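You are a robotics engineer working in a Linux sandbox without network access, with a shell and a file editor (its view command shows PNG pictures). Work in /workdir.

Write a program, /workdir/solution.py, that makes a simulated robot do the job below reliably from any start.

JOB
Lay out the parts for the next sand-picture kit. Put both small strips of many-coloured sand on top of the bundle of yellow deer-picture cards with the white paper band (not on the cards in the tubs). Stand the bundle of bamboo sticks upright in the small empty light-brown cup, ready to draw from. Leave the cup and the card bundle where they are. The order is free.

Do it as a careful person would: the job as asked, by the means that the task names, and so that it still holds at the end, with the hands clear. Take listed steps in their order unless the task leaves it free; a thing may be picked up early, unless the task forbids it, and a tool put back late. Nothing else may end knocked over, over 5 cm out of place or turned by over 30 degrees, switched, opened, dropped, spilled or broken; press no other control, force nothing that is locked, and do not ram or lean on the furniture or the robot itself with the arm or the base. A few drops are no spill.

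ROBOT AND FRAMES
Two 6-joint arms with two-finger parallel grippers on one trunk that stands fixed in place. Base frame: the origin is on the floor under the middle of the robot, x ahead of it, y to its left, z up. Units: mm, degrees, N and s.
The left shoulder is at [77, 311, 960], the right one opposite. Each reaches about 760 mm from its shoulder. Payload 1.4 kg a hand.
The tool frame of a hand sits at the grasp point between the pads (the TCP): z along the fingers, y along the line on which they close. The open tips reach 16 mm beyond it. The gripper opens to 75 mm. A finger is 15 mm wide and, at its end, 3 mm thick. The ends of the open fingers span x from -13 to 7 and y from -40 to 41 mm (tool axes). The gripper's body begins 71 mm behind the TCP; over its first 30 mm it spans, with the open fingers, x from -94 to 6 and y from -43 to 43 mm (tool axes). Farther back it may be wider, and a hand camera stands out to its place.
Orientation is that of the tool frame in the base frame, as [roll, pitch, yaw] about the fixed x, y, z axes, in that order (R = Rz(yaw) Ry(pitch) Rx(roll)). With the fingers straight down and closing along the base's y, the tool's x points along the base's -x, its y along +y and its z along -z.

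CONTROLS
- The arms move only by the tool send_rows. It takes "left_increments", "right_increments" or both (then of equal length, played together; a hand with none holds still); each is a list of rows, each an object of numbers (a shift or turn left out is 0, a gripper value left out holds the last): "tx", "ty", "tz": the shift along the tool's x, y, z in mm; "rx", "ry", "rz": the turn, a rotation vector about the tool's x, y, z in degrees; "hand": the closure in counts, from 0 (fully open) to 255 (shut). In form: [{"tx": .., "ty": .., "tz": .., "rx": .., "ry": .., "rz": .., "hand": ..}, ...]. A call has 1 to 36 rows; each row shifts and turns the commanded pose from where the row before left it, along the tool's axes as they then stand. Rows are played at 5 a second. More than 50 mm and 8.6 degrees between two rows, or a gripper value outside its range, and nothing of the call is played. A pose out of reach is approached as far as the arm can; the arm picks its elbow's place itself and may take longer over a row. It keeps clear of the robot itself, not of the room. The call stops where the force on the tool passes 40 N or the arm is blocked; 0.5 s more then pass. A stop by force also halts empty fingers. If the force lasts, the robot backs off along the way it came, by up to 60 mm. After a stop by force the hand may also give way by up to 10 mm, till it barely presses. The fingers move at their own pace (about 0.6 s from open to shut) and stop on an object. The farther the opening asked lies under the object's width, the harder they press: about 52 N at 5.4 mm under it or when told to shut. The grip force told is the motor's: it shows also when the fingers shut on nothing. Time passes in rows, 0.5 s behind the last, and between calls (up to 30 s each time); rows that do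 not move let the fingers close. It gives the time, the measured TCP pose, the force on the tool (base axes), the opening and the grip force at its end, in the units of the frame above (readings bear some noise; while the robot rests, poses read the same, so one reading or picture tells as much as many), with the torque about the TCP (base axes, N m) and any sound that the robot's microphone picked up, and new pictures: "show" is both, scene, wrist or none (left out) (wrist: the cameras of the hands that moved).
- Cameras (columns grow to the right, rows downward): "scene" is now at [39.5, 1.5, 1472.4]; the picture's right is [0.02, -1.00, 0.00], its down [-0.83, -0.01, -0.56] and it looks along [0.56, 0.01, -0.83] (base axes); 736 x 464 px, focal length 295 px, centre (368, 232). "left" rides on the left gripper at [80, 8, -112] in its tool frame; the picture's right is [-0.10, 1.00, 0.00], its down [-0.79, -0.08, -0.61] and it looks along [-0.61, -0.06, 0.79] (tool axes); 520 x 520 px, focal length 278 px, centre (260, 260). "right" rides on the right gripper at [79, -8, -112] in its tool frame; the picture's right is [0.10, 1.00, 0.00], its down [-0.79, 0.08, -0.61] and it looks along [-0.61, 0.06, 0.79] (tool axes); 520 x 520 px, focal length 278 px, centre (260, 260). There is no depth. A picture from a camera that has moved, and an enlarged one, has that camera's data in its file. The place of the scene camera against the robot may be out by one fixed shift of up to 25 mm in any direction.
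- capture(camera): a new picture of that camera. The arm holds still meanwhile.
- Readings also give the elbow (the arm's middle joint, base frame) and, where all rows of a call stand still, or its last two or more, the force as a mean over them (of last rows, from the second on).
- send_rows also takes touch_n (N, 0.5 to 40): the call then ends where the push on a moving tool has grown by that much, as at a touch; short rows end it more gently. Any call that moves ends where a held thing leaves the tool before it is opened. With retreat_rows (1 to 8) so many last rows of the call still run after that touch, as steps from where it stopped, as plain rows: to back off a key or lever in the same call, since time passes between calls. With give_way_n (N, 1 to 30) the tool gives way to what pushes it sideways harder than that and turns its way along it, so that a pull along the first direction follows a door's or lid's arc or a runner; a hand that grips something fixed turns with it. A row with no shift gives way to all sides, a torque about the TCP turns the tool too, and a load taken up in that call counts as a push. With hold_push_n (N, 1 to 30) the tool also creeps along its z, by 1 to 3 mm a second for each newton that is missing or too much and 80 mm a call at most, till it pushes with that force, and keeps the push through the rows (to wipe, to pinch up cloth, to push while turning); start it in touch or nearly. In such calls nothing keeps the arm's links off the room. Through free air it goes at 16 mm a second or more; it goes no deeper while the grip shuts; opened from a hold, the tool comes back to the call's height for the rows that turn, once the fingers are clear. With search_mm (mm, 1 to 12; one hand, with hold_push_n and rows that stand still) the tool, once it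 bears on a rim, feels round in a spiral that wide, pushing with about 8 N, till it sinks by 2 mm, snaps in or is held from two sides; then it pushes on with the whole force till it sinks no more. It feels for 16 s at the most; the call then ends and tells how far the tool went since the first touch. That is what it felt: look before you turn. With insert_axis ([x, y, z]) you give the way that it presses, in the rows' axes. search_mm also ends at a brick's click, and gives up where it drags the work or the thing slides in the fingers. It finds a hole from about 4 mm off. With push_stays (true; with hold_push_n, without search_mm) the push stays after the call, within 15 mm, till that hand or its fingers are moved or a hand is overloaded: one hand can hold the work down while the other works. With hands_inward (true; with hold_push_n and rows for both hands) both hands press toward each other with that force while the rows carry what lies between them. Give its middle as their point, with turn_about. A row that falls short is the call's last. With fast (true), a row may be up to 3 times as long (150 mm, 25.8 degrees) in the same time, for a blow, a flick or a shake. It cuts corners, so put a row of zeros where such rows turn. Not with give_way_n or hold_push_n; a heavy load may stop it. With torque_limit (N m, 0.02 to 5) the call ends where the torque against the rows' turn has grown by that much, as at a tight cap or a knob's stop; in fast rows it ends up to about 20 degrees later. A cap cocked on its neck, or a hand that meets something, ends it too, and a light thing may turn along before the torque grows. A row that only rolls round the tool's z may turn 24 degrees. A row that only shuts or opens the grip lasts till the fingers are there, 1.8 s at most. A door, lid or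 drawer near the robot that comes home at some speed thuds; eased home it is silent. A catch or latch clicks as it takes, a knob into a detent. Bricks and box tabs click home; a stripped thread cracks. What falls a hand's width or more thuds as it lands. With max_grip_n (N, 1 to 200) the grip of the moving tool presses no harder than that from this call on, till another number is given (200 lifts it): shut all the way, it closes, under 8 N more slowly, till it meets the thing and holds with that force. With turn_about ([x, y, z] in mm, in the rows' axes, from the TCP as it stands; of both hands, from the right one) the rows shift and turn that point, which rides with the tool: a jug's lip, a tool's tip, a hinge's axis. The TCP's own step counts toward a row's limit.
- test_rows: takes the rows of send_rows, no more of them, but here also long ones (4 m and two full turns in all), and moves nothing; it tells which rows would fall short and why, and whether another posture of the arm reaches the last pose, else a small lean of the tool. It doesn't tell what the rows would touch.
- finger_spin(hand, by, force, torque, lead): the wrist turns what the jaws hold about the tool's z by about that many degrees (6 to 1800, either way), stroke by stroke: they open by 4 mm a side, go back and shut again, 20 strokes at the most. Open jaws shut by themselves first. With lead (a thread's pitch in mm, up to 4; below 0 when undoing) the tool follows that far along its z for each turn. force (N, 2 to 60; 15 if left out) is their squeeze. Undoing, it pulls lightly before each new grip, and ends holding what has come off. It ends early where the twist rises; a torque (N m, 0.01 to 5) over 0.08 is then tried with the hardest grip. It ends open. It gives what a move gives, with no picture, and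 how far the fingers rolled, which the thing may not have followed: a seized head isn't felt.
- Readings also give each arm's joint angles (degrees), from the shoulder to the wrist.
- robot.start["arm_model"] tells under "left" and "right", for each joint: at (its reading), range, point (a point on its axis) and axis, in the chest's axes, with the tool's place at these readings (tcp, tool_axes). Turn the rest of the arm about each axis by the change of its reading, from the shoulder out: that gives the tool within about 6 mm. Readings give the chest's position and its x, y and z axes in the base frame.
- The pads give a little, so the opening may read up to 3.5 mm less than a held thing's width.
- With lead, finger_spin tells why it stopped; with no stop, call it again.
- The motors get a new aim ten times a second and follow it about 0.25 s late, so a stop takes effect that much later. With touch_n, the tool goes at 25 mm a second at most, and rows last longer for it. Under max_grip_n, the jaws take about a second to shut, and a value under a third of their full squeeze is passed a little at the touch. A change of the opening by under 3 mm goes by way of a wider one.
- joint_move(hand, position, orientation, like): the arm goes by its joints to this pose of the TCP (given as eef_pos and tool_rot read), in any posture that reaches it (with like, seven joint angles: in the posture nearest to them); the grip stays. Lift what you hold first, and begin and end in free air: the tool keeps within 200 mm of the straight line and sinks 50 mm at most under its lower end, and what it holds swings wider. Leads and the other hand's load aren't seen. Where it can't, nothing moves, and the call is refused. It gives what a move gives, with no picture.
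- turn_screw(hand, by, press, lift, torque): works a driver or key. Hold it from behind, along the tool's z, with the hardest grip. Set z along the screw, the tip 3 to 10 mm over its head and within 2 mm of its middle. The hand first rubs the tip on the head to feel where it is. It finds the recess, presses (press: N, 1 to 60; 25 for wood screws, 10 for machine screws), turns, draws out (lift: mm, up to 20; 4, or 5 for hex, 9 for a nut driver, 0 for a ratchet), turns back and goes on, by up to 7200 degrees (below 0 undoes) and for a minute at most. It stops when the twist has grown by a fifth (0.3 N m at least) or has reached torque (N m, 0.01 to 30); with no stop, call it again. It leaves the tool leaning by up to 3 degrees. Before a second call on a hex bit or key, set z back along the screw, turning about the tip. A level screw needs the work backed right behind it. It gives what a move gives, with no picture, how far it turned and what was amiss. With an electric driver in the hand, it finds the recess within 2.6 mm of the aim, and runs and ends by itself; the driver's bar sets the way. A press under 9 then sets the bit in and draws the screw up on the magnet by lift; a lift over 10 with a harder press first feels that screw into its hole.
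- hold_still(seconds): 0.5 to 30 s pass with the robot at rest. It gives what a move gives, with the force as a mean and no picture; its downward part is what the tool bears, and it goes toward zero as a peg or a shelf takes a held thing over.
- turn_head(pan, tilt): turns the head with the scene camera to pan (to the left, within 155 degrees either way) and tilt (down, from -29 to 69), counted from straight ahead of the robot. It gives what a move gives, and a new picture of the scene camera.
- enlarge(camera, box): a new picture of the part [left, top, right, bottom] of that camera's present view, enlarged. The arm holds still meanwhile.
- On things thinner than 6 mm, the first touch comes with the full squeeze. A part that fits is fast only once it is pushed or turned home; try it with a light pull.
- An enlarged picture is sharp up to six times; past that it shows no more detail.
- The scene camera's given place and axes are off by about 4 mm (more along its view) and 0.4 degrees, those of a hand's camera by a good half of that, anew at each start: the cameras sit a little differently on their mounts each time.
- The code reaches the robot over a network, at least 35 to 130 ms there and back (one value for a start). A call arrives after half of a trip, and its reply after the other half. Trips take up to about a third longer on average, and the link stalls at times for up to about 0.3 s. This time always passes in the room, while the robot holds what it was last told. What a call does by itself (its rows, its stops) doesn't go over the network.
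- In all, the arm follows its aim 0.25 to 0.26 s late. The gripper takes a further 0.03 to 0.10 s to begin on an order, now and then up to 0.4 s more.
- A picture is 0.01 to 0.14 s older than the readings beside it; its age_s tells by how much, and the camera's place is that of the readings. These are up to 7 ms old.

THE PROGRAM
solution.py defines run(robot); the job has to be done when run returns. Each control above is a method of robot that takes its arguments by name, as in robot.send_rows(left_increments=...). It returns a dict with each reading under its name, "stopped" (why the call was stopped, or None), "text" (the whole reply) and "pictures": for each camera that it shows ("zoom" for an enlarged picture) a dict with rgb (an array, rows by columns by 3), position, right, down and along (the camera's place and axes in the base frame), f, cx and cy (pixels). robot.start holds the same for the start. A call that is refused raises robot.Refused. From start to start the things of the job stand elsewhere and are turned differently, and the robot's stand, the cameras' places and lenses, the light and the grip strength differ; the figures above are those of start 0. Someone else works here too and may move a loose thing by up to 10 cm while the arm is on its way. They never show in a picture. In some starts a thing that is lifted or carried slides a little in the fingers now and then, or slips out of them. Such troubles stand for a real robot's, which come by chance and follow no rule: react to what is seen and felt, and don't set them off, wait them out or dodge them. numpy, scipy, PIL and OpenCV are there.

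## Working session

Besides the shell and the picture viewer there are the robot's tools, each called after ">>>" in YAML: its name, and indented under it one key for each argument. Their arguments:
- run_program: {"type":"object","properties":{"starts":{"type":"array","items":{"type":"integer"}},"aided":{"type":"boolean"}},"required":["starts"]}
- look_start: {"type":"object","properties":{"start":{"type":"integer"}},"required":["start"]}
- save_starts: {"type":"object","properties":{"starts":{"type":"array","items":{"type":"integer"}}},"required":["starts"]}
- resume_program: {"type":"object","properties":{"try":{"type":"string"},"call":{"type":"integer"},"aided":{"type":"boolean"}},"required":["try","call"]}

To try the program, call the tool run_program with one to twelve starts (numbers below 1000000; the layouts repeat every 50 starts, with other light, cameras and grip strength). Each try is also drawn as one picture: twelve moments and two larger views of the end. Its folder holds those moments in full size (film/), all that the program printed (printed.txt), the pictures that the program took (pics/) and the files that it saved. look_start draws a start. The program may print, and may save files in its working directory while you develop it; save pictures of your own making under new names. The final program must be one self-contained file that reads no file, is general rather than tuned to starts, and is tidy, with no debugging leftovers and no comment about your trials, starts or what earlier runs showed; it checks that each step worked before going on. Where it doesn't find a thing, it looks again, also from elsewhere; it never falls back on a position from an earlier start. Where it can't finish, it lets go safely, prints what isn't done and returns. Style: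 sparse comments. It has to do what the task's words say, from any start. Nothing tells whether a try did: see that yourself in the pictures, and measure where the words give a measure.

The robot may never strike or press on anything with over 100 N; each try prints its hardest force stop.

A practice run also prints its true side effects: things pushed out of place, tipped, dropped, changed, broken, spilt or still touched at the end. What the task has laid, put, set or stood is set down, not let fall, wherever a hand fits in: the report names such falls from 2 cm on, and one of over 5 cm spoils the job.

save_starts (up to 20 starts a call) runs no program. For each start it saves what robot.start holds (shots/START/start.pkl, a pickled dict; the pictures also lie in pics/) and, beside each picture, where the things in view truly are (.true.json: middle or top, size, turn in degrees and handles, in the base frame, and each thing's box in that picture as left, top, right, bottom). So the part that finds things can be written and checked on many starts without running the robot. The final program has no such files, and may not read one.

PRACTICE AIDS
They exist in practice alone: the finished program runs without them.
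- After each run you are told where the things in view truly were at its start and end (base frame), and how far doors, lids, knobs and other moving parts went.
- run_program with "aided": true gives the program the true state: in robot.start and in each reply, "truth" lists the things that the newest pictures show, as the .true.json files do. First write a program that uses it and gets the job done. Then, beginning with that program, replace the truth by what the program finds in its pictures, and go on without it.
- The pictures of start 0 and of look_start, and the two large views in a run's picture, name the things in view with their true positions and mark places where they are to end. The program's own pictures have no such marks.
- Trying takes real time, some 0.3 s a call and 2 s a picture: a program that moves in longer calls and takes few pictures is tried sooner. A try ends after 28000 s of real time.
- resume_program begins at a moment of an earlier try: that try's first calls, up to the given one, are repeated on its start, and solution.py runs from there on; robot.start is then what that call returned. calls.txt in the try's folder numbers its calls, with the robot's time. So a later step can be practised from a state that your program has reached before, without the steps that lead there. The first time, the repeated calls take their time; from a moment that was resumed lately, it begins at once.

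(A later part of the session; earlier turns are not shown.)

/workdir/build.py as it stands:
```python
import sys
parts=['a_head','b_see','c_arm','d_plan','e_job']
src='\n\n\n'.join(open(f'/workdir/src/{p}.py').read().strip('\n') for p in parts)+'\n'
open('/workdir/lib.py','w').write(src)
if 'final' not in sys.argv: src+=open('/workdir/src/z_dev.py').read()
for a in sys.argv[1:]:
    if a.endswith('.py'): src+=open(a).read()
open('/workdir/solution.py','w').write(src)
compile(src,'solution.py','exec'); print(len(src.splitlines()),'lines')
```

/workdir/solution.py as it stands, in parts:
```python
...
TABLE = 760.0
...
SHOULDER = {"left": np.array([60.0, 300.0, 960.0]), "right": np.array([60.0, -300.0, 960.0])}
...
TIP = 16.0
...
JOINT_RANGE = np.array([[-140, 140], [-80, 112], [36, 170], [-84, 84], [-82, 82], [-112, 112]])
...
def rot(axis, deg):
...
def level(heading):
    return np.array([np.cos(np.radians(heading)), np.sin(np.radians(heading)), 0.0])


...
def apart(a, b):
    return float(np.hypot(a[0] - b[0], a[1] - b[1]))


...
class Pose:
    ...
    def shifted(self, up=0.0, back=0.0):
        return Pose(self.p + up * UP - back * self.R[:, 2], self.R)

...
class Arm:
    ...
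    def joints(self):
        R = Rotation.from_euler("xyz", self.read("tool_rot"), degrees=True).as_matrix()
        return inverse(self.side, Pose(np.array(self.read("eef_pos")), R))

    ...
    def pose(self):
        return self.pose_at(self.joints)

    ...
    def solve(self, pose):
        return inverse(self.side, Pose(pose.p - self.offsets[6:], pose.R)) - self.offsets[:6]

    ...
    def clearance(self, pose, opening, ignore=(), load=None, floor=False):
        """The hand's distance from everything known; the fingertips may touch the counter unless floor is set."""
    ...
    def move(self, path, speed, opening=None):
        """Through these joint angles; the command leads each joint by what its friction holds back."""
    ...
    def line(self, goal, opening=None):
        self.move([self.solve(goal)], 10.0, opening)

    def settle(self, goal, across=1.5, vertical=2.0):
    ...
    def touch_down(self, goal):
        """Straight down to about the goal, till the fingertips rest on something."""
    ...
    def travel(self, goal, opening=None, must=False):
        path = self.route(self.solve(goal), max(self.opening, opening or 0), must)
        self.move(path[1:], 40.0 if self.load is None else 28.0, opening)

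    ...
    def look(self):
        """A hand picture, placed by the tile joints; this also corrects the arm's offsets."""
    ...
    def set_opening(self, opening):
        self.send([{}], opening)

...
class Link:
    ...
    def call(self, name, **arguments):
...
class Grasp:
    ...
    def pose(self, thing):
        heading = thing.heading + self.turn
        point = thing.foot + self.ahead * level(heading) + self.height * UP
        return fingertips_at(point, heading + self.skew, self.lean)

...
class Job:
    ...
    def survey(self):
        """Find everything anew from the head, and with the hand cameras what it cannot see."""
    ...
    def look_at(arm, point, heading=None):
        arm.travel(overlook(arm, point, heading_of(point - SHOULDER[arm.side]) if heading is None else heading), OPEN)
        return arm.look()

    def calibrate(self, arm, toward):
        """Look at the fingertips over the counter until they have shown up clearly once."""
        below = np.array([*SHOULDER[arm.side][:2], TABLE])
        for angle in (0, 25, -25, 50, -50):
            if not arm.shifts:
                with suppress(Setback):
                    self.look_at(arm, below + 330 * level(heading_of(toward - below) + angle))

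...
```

View /workdir/runs/035_start45/film.png

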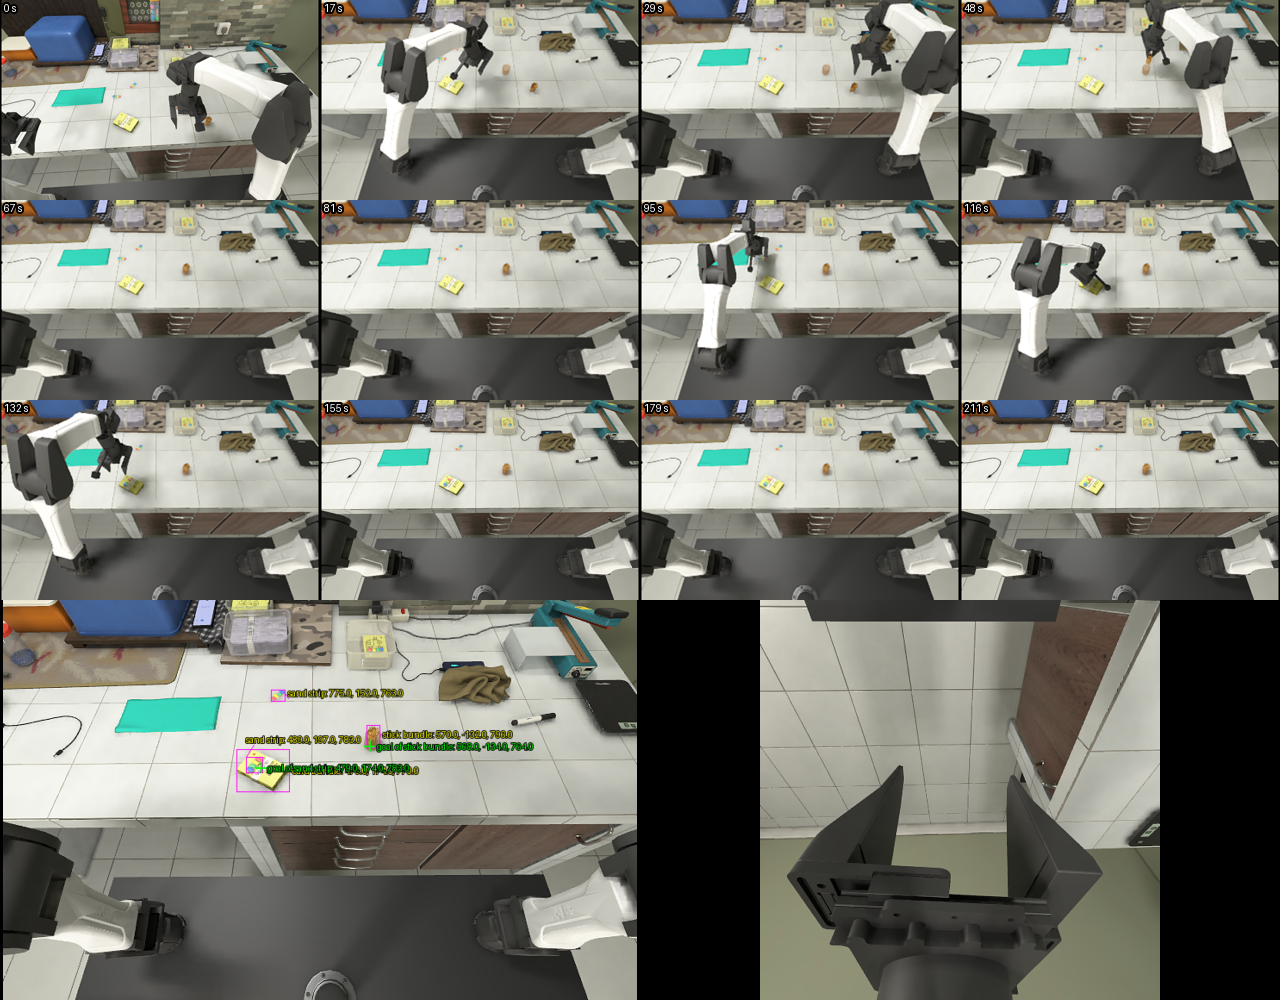

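View /workdir/runs/035_start49/film.png

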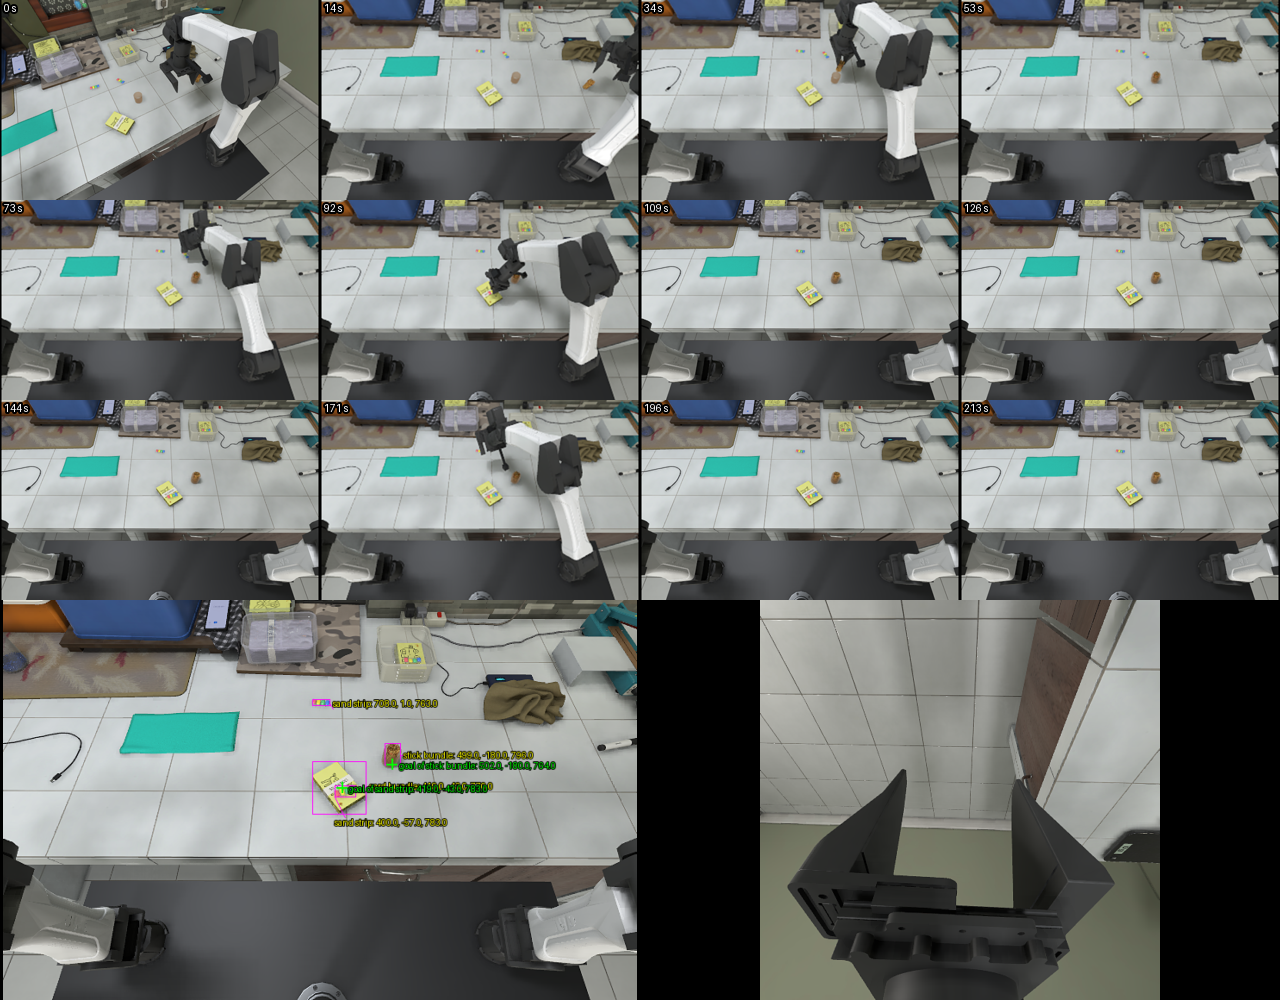

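>>> save_starts:
  starts: [30,31,32,33,34,35,36,37,38,39,40,41,42,43,44,45,46,47,48,49]

```text
shots/30: start.pkl, pics/000_scene.true.json, pics/000_right.true.json, pics/000_left.true.json
shots/31: start.pkl, pics/000_scene.true.json, pics/000_right.true.json, pics/000_left.true.json
shots/32: start.pkl, pics/000_scene.true.json, pics/000_right.true.json, pics/000_left.true.json
shots/33: start.pkl, pics/000_scene.true.json, pics/000_right.true.json, pics/000_left.true.json
shots/34: start.pkl, pics/000_scene.true.json, pics/000_right.true.json, pics/000_left.true.json
shots/35: start.pkl, pics/000_scene.true.json, pics/000_right.true.json, pics/000_left.true.json
shots/36: start.pkl, pics/000_scene.true.json, pics/000_right.true.json, pics/000_left.true.json
shots/37: start.pkl, pics/000_scene.true.json, pics/000_right.true.json, pics/000_left.true.json
shots/38: start.pkl, pics/000_scene.true.json, pics/000_right.true.json, pics/000_left.true.json
shots/39: start.pkl, pics/000_scene.true.json, pics/000_right.true.json, pics/000_left.true.json
shots/40: start.pkl, pics/000_scene.true.json, pics/000_right.true.json, pics/000_left.true.json
shots/41: start.pkl, pics/000_scene.true.json, pics/000_right.true.json, pics/000_left.true.json
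shots/42: start.pkl, pics/000_scene.true.json, pics/000_right.true.json, pics/000_left.true.json
shots/43: start.pkl, pics/000_scene.true.json, pics/000_right.true.json, pics/000_left.true.json
shots/44: start.pkl, pics/000_scene.true.json, pics/000_right.true.json, pics/000_left.true.json
shots/45: start.pkl, pics/000_scene.true.json, pics/000_right.true.json, pics/000_left.true.json
shots/46: start.pkl, pics/000_scene.true.json, pics/000_right.true.json, pics/000_left.true.json
shots/47: start.pkl, pics/000_scene.true.json, pics/000_right.true.json, pics/000_left.true.json
shots/48: start.pkl, pics/000_scene.true.json, pics/000_right.true.json, pics/000_left.true.json
shots/49: start.pkl, pics/000_scene.true.json, pics/000_right.true.json, pics/000_left.true.json
```

```bash
cd /workdir && cp solution.py solution_v3_final.py && cp -r src src_v3 && cat > src/i_reach.py <<'E'

# dev only: probe reach
def _work(self):
    JOINT_RANGE[2, 0] = 10
    self.survey()
    arm = self.arms[0]
    self.calibrate(arm, np.array([600., 300, TABLE]))
    self.look_at(arm, np.array([640., 250, TABLE]))
    arm.set_opening(0)
    s = SHOULDER["left"] + self.scene.base
    def at(r, lean, roll, h, heading=-24):
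        R = rot(2, heading) @ rot(1, 180 - lean) @ rot(2, roll)
        return Pose(np.array([*s[:2], TABLE + h]) + r * level(heading) - R @ [-2.5, -3 * np.sign(roll), TIP], R)
    arm.travel(at(690, 56, 90, 50)); arm.look()
    q = arm.solve(at(725, 56, 90, 40))
    for e in (36, 32, 28, 24, 20, 16):
        qq = q + np.array([0, 0.5, -1, 0.5, 0, 0]) * (q[2] - e)
        try:
            arm.move([qq], 10)
        except Setback as x:
            print("setback", x)
        print(e, arm.joints.round(1), "r", round(apart(arm.pose.p + TIP * arm.pose.R[:, 2], s), 1), self.link.readings["text"][:200].replace("\n", " "))
    for roll in (90, -90):
        for lean in (52, 58, 61, 64, 67, 70):
            try:
                P = at(660, lean, roll, 0)
                arm.move([arm.solve(P.shifted(45))], 20); arm.look()
                arm.settle(P.shifted(22), 3, 4); arm.touch_down(P)
                p = arm.pose
                print(roll, lean, "tip", round((p.p + p.R @ [-2.5, -3 * np.sign(roll), TIP])[2] - TABLE, 1), "lean", round(np.degrees(np.arccos(-p.R[2, 2])), 1), "model room", round(arm.clearance(P, 0), 1))
                if lean in (61, 67): self.link.call("capture", camera="left")
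                arm.line(p.shifted(30))
            except Setback as x:
                print(roll, lean, "setback", x)
        arm.move([arm.solve(at(640, 40, roll, 120))], 20)
Job.work = _work
E
python3 build.py src/i_reach.py
```

```text
1648 lines
```

>>> run_program:
  starts: [95]
  aided: true

```text
start 95: the program ran to its end; ended at 204 s after 137 calls; force stops 0; side effects: none; picture: runs/037_start95/film.png
truly, at the start (base frame, mm): sand strip middle [681.0, 251.0, 763.0], turned 83.0 degrees; card bundle middle [479.0, 174.0, 770.0], turned 60.0 degrees; sand strip middle [775.0, 152.0, 763.0], turned -42.0 degrees; stick bundle middle [443.0, -268.0, 792.0], turned 167.0 degrees; stick cup top [568.0, -134.0, 764.0], turned -58.0 degrees; stick cup middle [568.0, -134.0, 784.0], turned -58.0 degrees
truly, at the end (base frame, mm): sand strip middle [681.0, 251.0, 763.0], turned 83.0 degrees; card bundle middle [479.0, 174.0, 770.0], turned 60.0 degrees; stick bundle middle [443.0, -268.0, 792.0], turned 167.0 degrees; stick cup top [568.0, -134.0, 764.0], turned -58.0 degrees; stick cup middle [568.0, -134.0, 784.0], turned -58.0 degrees; top stock drawer middle [590.0, -120.0, 614.0], slid to 0.0 (shut 0.0, open 475.0); sand strip in the sealed kit middle [942.0, -177.0, 803.0], turned -90.0 degrees; card in the sealed kit middle [965.0, -177.0, 800.0]; cream tub middle [975.0, -154.0, 796.0], turned -90.0 degrees; stiff sealed kit middle [969.0, -176.0, 791.0], turned 0.0 degrees; stiff sealed kit middle [966.0, -176.0, 779.0], turned 0.0 degrees; top finished kit middle [969.0, -177.0, 801.0]; stiff sealed kit middle [965.0, -177.0, 797.0], turned -180.0 degrees; stiff sealed kit middle [967.0, -176.0, 767.0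], turned 0.0 degrees; stiff sealed kit middle [971.0, -175.0, 785.0], turned -180.0 degrees; clear bag middle [1016.0, 201.0, 830.0]
truly, parts that move: top stock drawer slides from 0 (shut) to 475 (open) mm: 0 at the start, 0 to 0 on the way, 0 at the end; second stock drawer slides from 0 (shut) to 475 (open) mm: 0 at the start, 0 to 0 on the way, 0 at the end
36 [-28.1  79.9  37.9   6.8  -3.   85.4] r 733.1 clock: 75.3 left_eef_pos: [718.1, 7.7, 806.6] left_tool_rot: [124.6, 2.1, 67.0] left_ft_force: [-16.0, 7.9, 3.5] left_wrist_torque: [0.0, -0.1, 0.0] left_opening: 0.0 left_grip_force: 42.0 left_joint 
32 [-28.1  82.4  33.1   9.1  -3.1  85.3] r 737.5 clock: 76.1 left_eef_pos: [722.3, 6.5, 806.1] left_tool_rot: [124.5, 2.1, 67.1] left_ft_force: [-4.8, 2.0, 0.5] left_wrist_torque: [0.0, -0.09, 0.05] left_opening: 0.0 left_grip_force: 42.1 left_joint
28 [-28.2  84.9  28.   11.7  -3.1  85.3] r 740.6 clock: 77.0 left_eef_pos: [724.6, 4.3, 805.5] left_tool_rot: [124.6, 2.1, 67.1] left_ft_force: [-8.6, 4.2, 1.5] left_wrist_torque: [-0.01, -0.1, -0.01] left_opening: 0.0 left_grip_force: 41.9 left_joi
24 [-28.   85.9  26.   12.6  -2.6  85.4] r 742.3 clock: 77.8 left_eef_pos: [726.3, 3.9, 805.1] left_tool_rot: [124.5, 2.3, 66.7] left_ft_force: [-5.4, 2.6, 1.0] left_wrist_torque: [-0.03, -0.03, 0.03] left_opening: 0.0 left_grip_force: 42.4 left_joi
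20 [-28.1  88.8  20.1  15.6  -2.9  85.4] r 744.3 clock: 78.6 left_eef_pos: [727.8, 2.6, 805.3] left_tool_rot: [124.5, 2.2, 66.9] left_ft_force: [-1.6, 2.3, 0.9] left_wrist_torque: [-0.03, 0.0, -0.07] left_opening: 0.0 left_grip_force: 41.8 left_join
16 [-28.1  89.8  18.7  16.1  -2.9  85.4] r 744.5 clock: 79.5 left_eef_pos: [728.0, 2.5, 802.6] left_tool_rot: [124.5, 2.2, 66.9] left_ft_force: [-4.2, 2.6, 1.5] left_wrist_torque: [-0.07, -0.07, 0.0] left_opening: 0.0 left_grip_force: 42.0 left_join
90 52 tip -2.2 lean 52.6 model room 8.9
90 58 tip -2.5 lean 57.9 model room -0.0
90 61 tip -2.5 lean 61.9 model room -4.5
90 64 tip -2.0 lean 64.6 model room -9.1
90 67 tip 4.6 lean 68.8 model room -13.6
90 70 tip 12.0 lean 73.5 model room -18.1
-90 52 tip -0.9 lean 52.4 model room 8.9
-90 58 tip -1.8 lean 58.6 model room -0.0
-90 61 tip -1.4 lean 61.7 model room -4.5
-90 64 tip -1.8 lean 64.8 model room -9.1
-90 67 tip 4.7 lean 68.5 model room -13.6
-90 70 tip 11.4 lean 72.5 model room -18.1
```

```bash
cd /workdir && ls && wc -l src/*.py && cat build.py && cat src/a_head.py
```

```text
base.py
brief.py
build.py
data.py
dv.py
e1.py
e2.py
e3.py
e4.py
e5.py
kin.py
lib.py
mm.py
mont.py
nudge.py
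ov.py
pics
plot.py
probe_body.py
rows53.py
runs
shots
solution.py
solution_v3_final.py
src
src_v1
src_v2
src_v3
start0
sub.py
summ.py
t1.py
t10.py
t11.py
t12.py
t13.py
t14.py
t15.py
t16.py
t17.py
t18.py
t19.py
t2.py
t20.py
t21.py
t22.py
t23.py
t24.py
t25.py
t26.py
t27.py
t28.py
t29.py
t3.py
t30.py
t31.py
t32.py
t33.py
t34.py
t35.py
t36.py
t37.py
t38.py
t39.py
t4.py
t40.py
t5.py
t6.py
t7.py
t8.py
t9.py
tbl.py
v
vis0.py
   85 src/a_head.py
  527 src/b_see.py
  439 src/c_arm.py
  228 src/d_plan.py
  247 src/e_job.py
   21 src/i_drop.py
   23 src/i_lying.py
    3 src/i_rake.py
   36 src/i_reach.py
   84 src/z_dev.py
 1693 total
import sys
parts=['a_head','b_see','c_arm','d_plan','e_job']
src='\n\n\n'.join(open(f'/workdir/src/{p}.py').read().strip('\n') for p in parts)+'\n'
open('/workdir/lib.py','w').write(src)
if 'final' not in sys.argv: src+=open('/workdir/src/z_dev.py').read()
for a in sys.argv[1:]:
    if a.endswith('.py'): src+=open(a).read()
open('/workdir/solution.py','w').write(src)
compile(src,'solution.py','exec'); print(len(src.splitlines()),'lines')
"""Lay out a sand-picture kit: both sand strips onto the card bundle, the stick bundle into the cup.

All places are kept in a frame tied to the counter's tile joints. Every hand picture is aligned
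to these joints, which tells where the hand truly is. Units: mm and degrees.
"""
import copy
from contextlib import suppress
from dataclasses import dataclass, replace
from functools import cached_property
from itertools import product

import cv2
import numpy as np
from scipy.optimize import least_squares
from scipy.spatial import cKDTree
from scipy.spatial.transform import Rotation

TABLE = 760.0
TILE = np.array([238.3, 228.6])
UP = np.array([0.0, 0.0, 1.0])
CARDS = np.array([117.0, 76.0, 20.0])
STRIP = np.array([54.0, 23.0, 6.0])
POD_PITCH, POD_HUES = 13.1, ((354, 16), (132, 24), (218, 18))
# Round things as (height, radius) pairs.
CUP = ((0.0, 19.0), (48.0, 22.3))
STICKS = ((4.0, 10.3), (42.0, 13.3), (54.0, 13.9))
LYING_STICKS = ((1.0, 11.2), (50.0, 14.0), (60.0, 14.0))
CUP_HEIGHT, CUP_FLOOR, STICKS_HEIGHT, STICKS_WIDTH = 48.0, 4.0, 64.0, 30.0
NAMES = {"cards": "card bundle", "strip": "sand strip", "cup": "cup", "sticks": "stick bundle"}

SHOULDER = {"left": np.array([60.0, 300.0, 960.0]), "right": np.array([60.0, -300.0, 960.0])}
UPPER_ARM, FOREARM, ELBOW_BEND, WRIST = 264.0, 252.25, 13.76, 74.0
TOOL = np.array([44.0, 0.0, 166.3])
TIP = 16.0
OPEN, RELEASE = 75.0, 11.0
REACH = 750.0
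JOINT_RANGE = np.array([[-140, 140], [-80, 112], [36, 170], [-84, 84], [-82, 82], [-112, 112]])
# How far each joint trails its command through friction, and the travel over which that builds up.
FRICTION = np.array([0.24, 0.85, 0.48, 0.35, 0.35, 0.37])
FRICTION_TRAVEL = np.array([0.25, 0.2, 0.5, 0.5, 0.35, 0.37])
SAG = np.array([0.0, 0.12, 0.0, 0.1, 0.0, 0.0])
PLATE = np.array([[-164.0, -434.0, 790.0], [164.0, 434.0, 856.0]])


def rot(axis, deg):
    c, s = np.cos(np.radians(deg)), np.sin(np.radians(deg))
    i, j = (axis + 1) % 3, (axis + 2) % 3
    R = np.eye(3)
    R[i, i] = R[j, j] = c
    R[j, i], R[i, j] = s, -s
    return R


def turn(vector):
    return cv2.Rodrigues(np.radians(np.asarray(vector, float)))[0]


def turn_between(R0, R1):
    return Rotation.from_matrix(R1 @ R0.T).as_rotvec(degrees=True)


def angle_between(R0, R1):
    return np.linalg.norm(turn_between(R0, R1))


def level(heading):
    return np.array([np.cos(np.radians(heading)), np.sin(np.radians(heading)), 0.0])


def heading_of(v):
    return np.degrees(np.arctan2(v[1], v[0]))


def wrap(value, period=360.0):
    return (value + period / 2) % period - period / 2


def grid(xs, ys, zs):
    return np.stack(np.meshgrid(xs, ys, zs), -1).reshape(-1, 3).astype(float)


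def apart(a, b):
    return float(np.hypot(a[0] - b[0], a[1] - b[1]))
```

```bash
cd /workdir && cat src/d_plan.py
```

```text
@dataclass(frozen=True)
class Grasp:
    """How a hand takes a thing: turned against its heading, leaning, with the fingertips ahead of and over its foot."""
    cost: float
    width: float
    spare: float
    turn: float
    lean: float
    ahead: float
    height: float
    skew: float = 0.0

    @property
    def opening(self):
        return min(self.width + self.spare + 0.4 * abs(self.skew), OPEN)

    def pose(self, thing):
        heading = thing.heading + self.turn
        point = thing.foot + self.ahead * level(heading) + self.height * UP
        return fingertips_at(point, heading + self.skew, self.lean)

    def load(self, thing):
        """The thing in tool axes, once the closing fingers have squared it."""
        return replace(self, skew=0).pose(thing).grips(thing)


def strip_grasps():
    ways = ((STRIP[1], (0, 180), (0, -13, 13, -19), (0, -10, 10, -20, 20, -30, 30)),
            (STRIP[0], (90, 270), (0, -5), (0, -7, 7, -14, 14)))
    for width, *choices in ways:
        for turning, ahead, skew, spare, lean in product(*choices, (20, 12), LEANS):
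            cost = (lean / 22) ** 2 * (3 if lean < 0 else 1) + (20 - spare) / 6
            cost += 2.5 + abs(ahead) / 3 + abs(skew) / 4 if width == STRIP[0] else abs(ahead) / 8 + abs(skew) / 6
            yield Grasp(cost, width, spare, turning, lean, ahead, 0.5, skew)


def upright_grasps():
    for turning, spare, lean in product(range(0, 360, 15), (36, 18), LEANS):
        yield Grasp((lean / 25) ** 2 + (36 - spare) / 9, STICKS_WIDTH, spare, turning, lean, 0, 49)


def lying_grasps():
    for turning, along, spare, lean in product((0, 180), (47, 33, 19), (26, 14), LEANS):
        cost = (26 - spare) / 9 + (47 - along) / 7
        yield Grasp(cost, STICKS_WIDTH, spare, turning, lean, (-along if turning else along) + 0.1 * lean, -10.5)


LEANS = (-28, -23, -17, -9, 0, 8, 15, 21, 27, 32, 36, 40, 43, 46, 48)
# A strip this far out is first drawn nearer, unless it can be taken in a way that costs no more than this.
FAR, SURE_GRASP = 600.0, 5.5
STRIP_GRASPS, UPRIGHT_GRASPS, LYING_GRASPS = (
    sorted(grasps(), key=lambda g: g.cost) for grasps in (strip_grasps, upright_grasps, lying_grasps))
PLAIN_GRASPS = [g for g in STRIP_GRASPS if (g.ahead, g.skew, g.spare) == (0, 0, 20) and g.lean in (-17, 0, 21, 32, 43)]
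END_GRASPS = [g for g in LYING_GRASPS if (g.cost, g.turn, g.lean) == (0, 180, 46)]


def approach_height(thing, support):
    """From how high the hand comes straight down to take or put the thing."""
    if thing.kind == "strip":
        return 14.0
    return CUP_HEIGHT + 6 if support is not None else 28.0


def tightness(arm, pose, opening, thing, ignore=None):
    """A cost for taking or putting the thing at this hand pose; infinite if the arm cannot."""
    if (leeway := arm.leeway(pose)) < 0:
        return np.inf
    support = arm.scene.support(thing)
    height = approach_height(thing, support)
    leeway = min(leeway, arm.leeway(pose.shifted(height + 2)), arm.leeway(pose.shifted(height, 40)))
    room, load = 99 if leeway >= 0 else -1, pose.grips(thing)
    for rise in (0, height / 2, height + 2, height + 24):
        if room >= 1.5:
            higher = pose.shifted(rise) if rise < height + 3 else arm.above(pose, rise, opening)
            room = min(room, arm.clearance(higher, opening, (thing, support, ignore)),
                       arm.own_room(higher, opening, load))
    if room < 1.5:
        return np.inf
    failures = sum(distance(pose, failed) < 0.5 for failed in arm.failed)
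    return max(8 - leeway, 0) / 4 + max(9 - room, 0) / 2 + (arm.solve(pose)[5] / 150) ** 2 + 3 * failures


def distance(a, b):
    return np.linalg.norm(a.p - b.p) / 100 + angle_between(a.R, b.R) / 40


def ranked(slots):
    """Slots are (cost, the thing as it would stand there)."""
    return sorted((slot for slot in slots if slot[0] < np.inf), key=lambda slot: slot[0])


def turned(slots, angles):
    return [(cost, replace(thing, axes=rot(2, angle) @ thing.axes)) for cost, thing in slots for angle in angles]


def crowding(gap):
    return max(16 - gap, 0) / 4 + max(6 - gap, 0) if gap > 2 else np.inf


def card_places(cards):
    for angle, u, v in product(range(0, 180, 15), sorted(range(-42, 43, 7), key=abs), (0, -9, 9, -18, 18, -24, 24)):
        margin = (CARDS[:2] / 2 - np.abs([u, v]) - abs(rot(2, angle)[:2, :2]) @ STRIP[:2] / 2).min()
        if margin > -1:
            cost = max(11 - margin, 0) / 3 + max(3 - margin, 0) / 2 + abs(angle - 90) / 90 + (u * u + v * v) / 1500
            yield cost, Thing("strip", cards.foot + cards.axes @ [u, v, CARDS[2]], cards.axes @ rot(2, angle))


def card_slots(arms, strip):
    """Places on the cards that are clear of a strip lying there, or leave a good one to the strip that follows."""
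    scene = arms[0].scene
    others = [s for s in scene.strips if s is not strip]
    lying = [s for s in others if scene.support(s) is not None]
    slots = card_places(scene.cards)
    slots = ranked((cost + sum(crowding(gap_between(slot, s)) for s in lying), slot) for cost, slot in slots)
    if others and not lying:
        slots = ranked((cost + awkwardness(arms, slot, strip, PLAIN_GRASPS), slot) for cost, slot in slots)
        slots = ranked((cost + second_best(slot, slots), slot) for cost, slot in slots) or slots
    return turned(slots, (0, 180))


def awkwardness(arms, slot, thing, grasps):
    least = np.inf
    for grasp, arm in product(grasps, arms):
        if grasp.cost < least - 1:
            least = min(least, grasp.cost + tightness(arm, grasp.pose(slot), grasp.width + RELEASE, slot, thing))
    return least


def second_best(first, slots):
    least = np.inf
    for cost, slot in slots:
        if cost < least and apart(first.foot, slot.foot) > STRIP[1] + 6:
            least = min(least, cost + crowding(gap_between(first, slot) - 4))
    return least


def cup_slots(cup):
    return turned([(0.0, Thing("sticks", cup.foot + CUP_FLOOR * UP, np.eye(3)))], range(0, 360, 15))


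def counter_slots(arms, thing, toward):
    """Bare spots between places where things have stood, which are sure to be on the counter."""
    scene = arms[0].scene
    between = [a + (b - a) * t for a, b, t in product(scene.places, scene.places, (0, 0.25, 0.5))]
    cells = {tuple(np.rint(p[:2] / 25) * 25) for p in between}
    points = np.array([[x, y, TABLE] for x, y in sorted(cells)])
    room = np.min([scene.room_at(points)] + [distance_to(t, points) for t in scene.things if t is not thing], 0)
    spots = ranked((apart(p, toward) / 60, p) for p in points[room > 50])
    slots = [(cost, Thing(thing.kind, p, np.eye(3))) for cost, p in spots[:25] + spots[25::4]]
    slots = turned(slots, range(0, 360, 30))
    if not thing.upright:
        # If it cannot be stood up in one go, it is first laid where a hand can come at its top end.
        for (cost, p), heading in product(spots[::len(spots) // 30 + 1], range(120, 241, 30)):
            laid = replace(lying_sticks([*p[:2], heading]), axes=rot(2, heading - thing.heading) @ thing.axes)
            slots.append((20 + cost / 3 + awkwardness(arms, laid, thing, END_GRASPS), laid))
    return ranked(slots)


def pose_for(load, goal):
    """The hand pose that brings a held thing to the goal."""
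    R = goal.axes @ load.axes.T
    return Pose(goal.foot - R @ load.foot, R)


def best_goal(arm, load, width, slots, ignore=None, bound=np.inf):
    """(cost, goal) of the best slot for a held thing."""
    choice = np.inf, None
    for cost, goal in slots:
        if cost >= min(choice[0], bound):
            break
        cost += tightness(arm, pose_for(load, goal).shifted(1), width + RELEASE, goal, ignore)
        if cost < choice[0]:
            choice = cost, goal
    return choice


def plan(arms, thing, slots):
    """(arm, grasp) for taking the thing so that the same hand can put it in one of the slots, or None."""
    grasps = STRIP_GRASPS if thing.kind == "strip" else UPRIGHT_GRASPS if thing.upright else LYING_GRASPS
    least, choice, puts = np.inf, None, {}
    for grasp, arm in product(grasps, arms):
        if not slots or grasp.cost + slots[0][0] >= least:
            break
        cost = grasp.cost + apart(SHOULDER[arm.side], thing.foot) / 1000
        cost += tightness(arm, grasp.pose(thing), grasp.opening, thing)
        if cost + slots[0][0] < least:
            key = arm.side, grasp.width, grasp.lean, grasp.ahead
            if key not in puts:
                puts[key] = best_goal(arm, grasp.load(thing), grasp.width, slots, thing, least - grasp.cost)[0]
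            if cost + puts[key] < least:
                least, choice = cost + puts[key], (arm, grasp)
    return choice


def raking(strip, angle, skew, lean, roll):
    """The pose whose shut fingertips, turned sideways for more reach, stand behind a long side of the strip."""
    heading = strip.heading + angle + skew
    R = rot(2, heading) @ rot(1, 180 - lean) @ rot(2, roll)
    point = strip.foot + (STRIP[1] / 2 + 9 + abs(skew) / 6) * level(heading)
    return Pose(point - R @ [-2.5, -3 * np.sign(roll), TIP], R)


def plan_rake(arm, strip):
    """The way to stand behind a far strip and the shift that draws it nearer, or None."""
    least, choice, outward = np.inf, None, level(heading_of(strip.foot - SHOULDER[arm.side]))
    for angle, skew, lean, roll in product((90, 270), (0, -15, 15, -30, 30), range(28, 57, 4), (90, -90)):
        pose = raking(strip, angle, skew, lean, roll)
        leeway = min(arm.leeway(pose), arm.leeway(pose.shifted(18)))
        for length in (70, 45, 25) if leeway > 0 else ():
            shift = -length * level(strip.heading + angle + skew)
            cost = (lean / 25) ** 2 + abs(skew) / 10 + max(8 - leeway, 0) / 4 + shift @ outward / 15
            if cost < least:
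                poses = [Pose(pose.p + t * shift, pose.R) for t in np.linspace(0, 1, 6)]
                room = min(arm.clearance(on_way, 0, [strip], pose.grips(strip)) for on_way in poses)
                if room > 4 and (cost := cost + max(22 - room, 0) / 6) < least:
                    least, choice = cost, ((angle, skew, lean, roll), shift)
    return choice


def overlook(arm, point, heading):
    """A pose from which the hand camera sees the point, as nearly as possible at that heading."""
    ways = product(range(-20, 41, 10), range(-180, 180, 20))
    for lean, angle in sorted(ways, key=lambda way: max(2 * way[0], -30 * way[0]) + abs(way[1])):
        R = rot(2, heading + angle) @ rot(1, 180 - lean)
        pose = Pose(point - R @ [-20, 0, 150], R)
        if arm.leeway(pose) > 4 and arm.clearance(pose, OPEN, floor=True) > 25:
            return pose
    raise Setback(f"the {arm.side} hand cannot look there")
```

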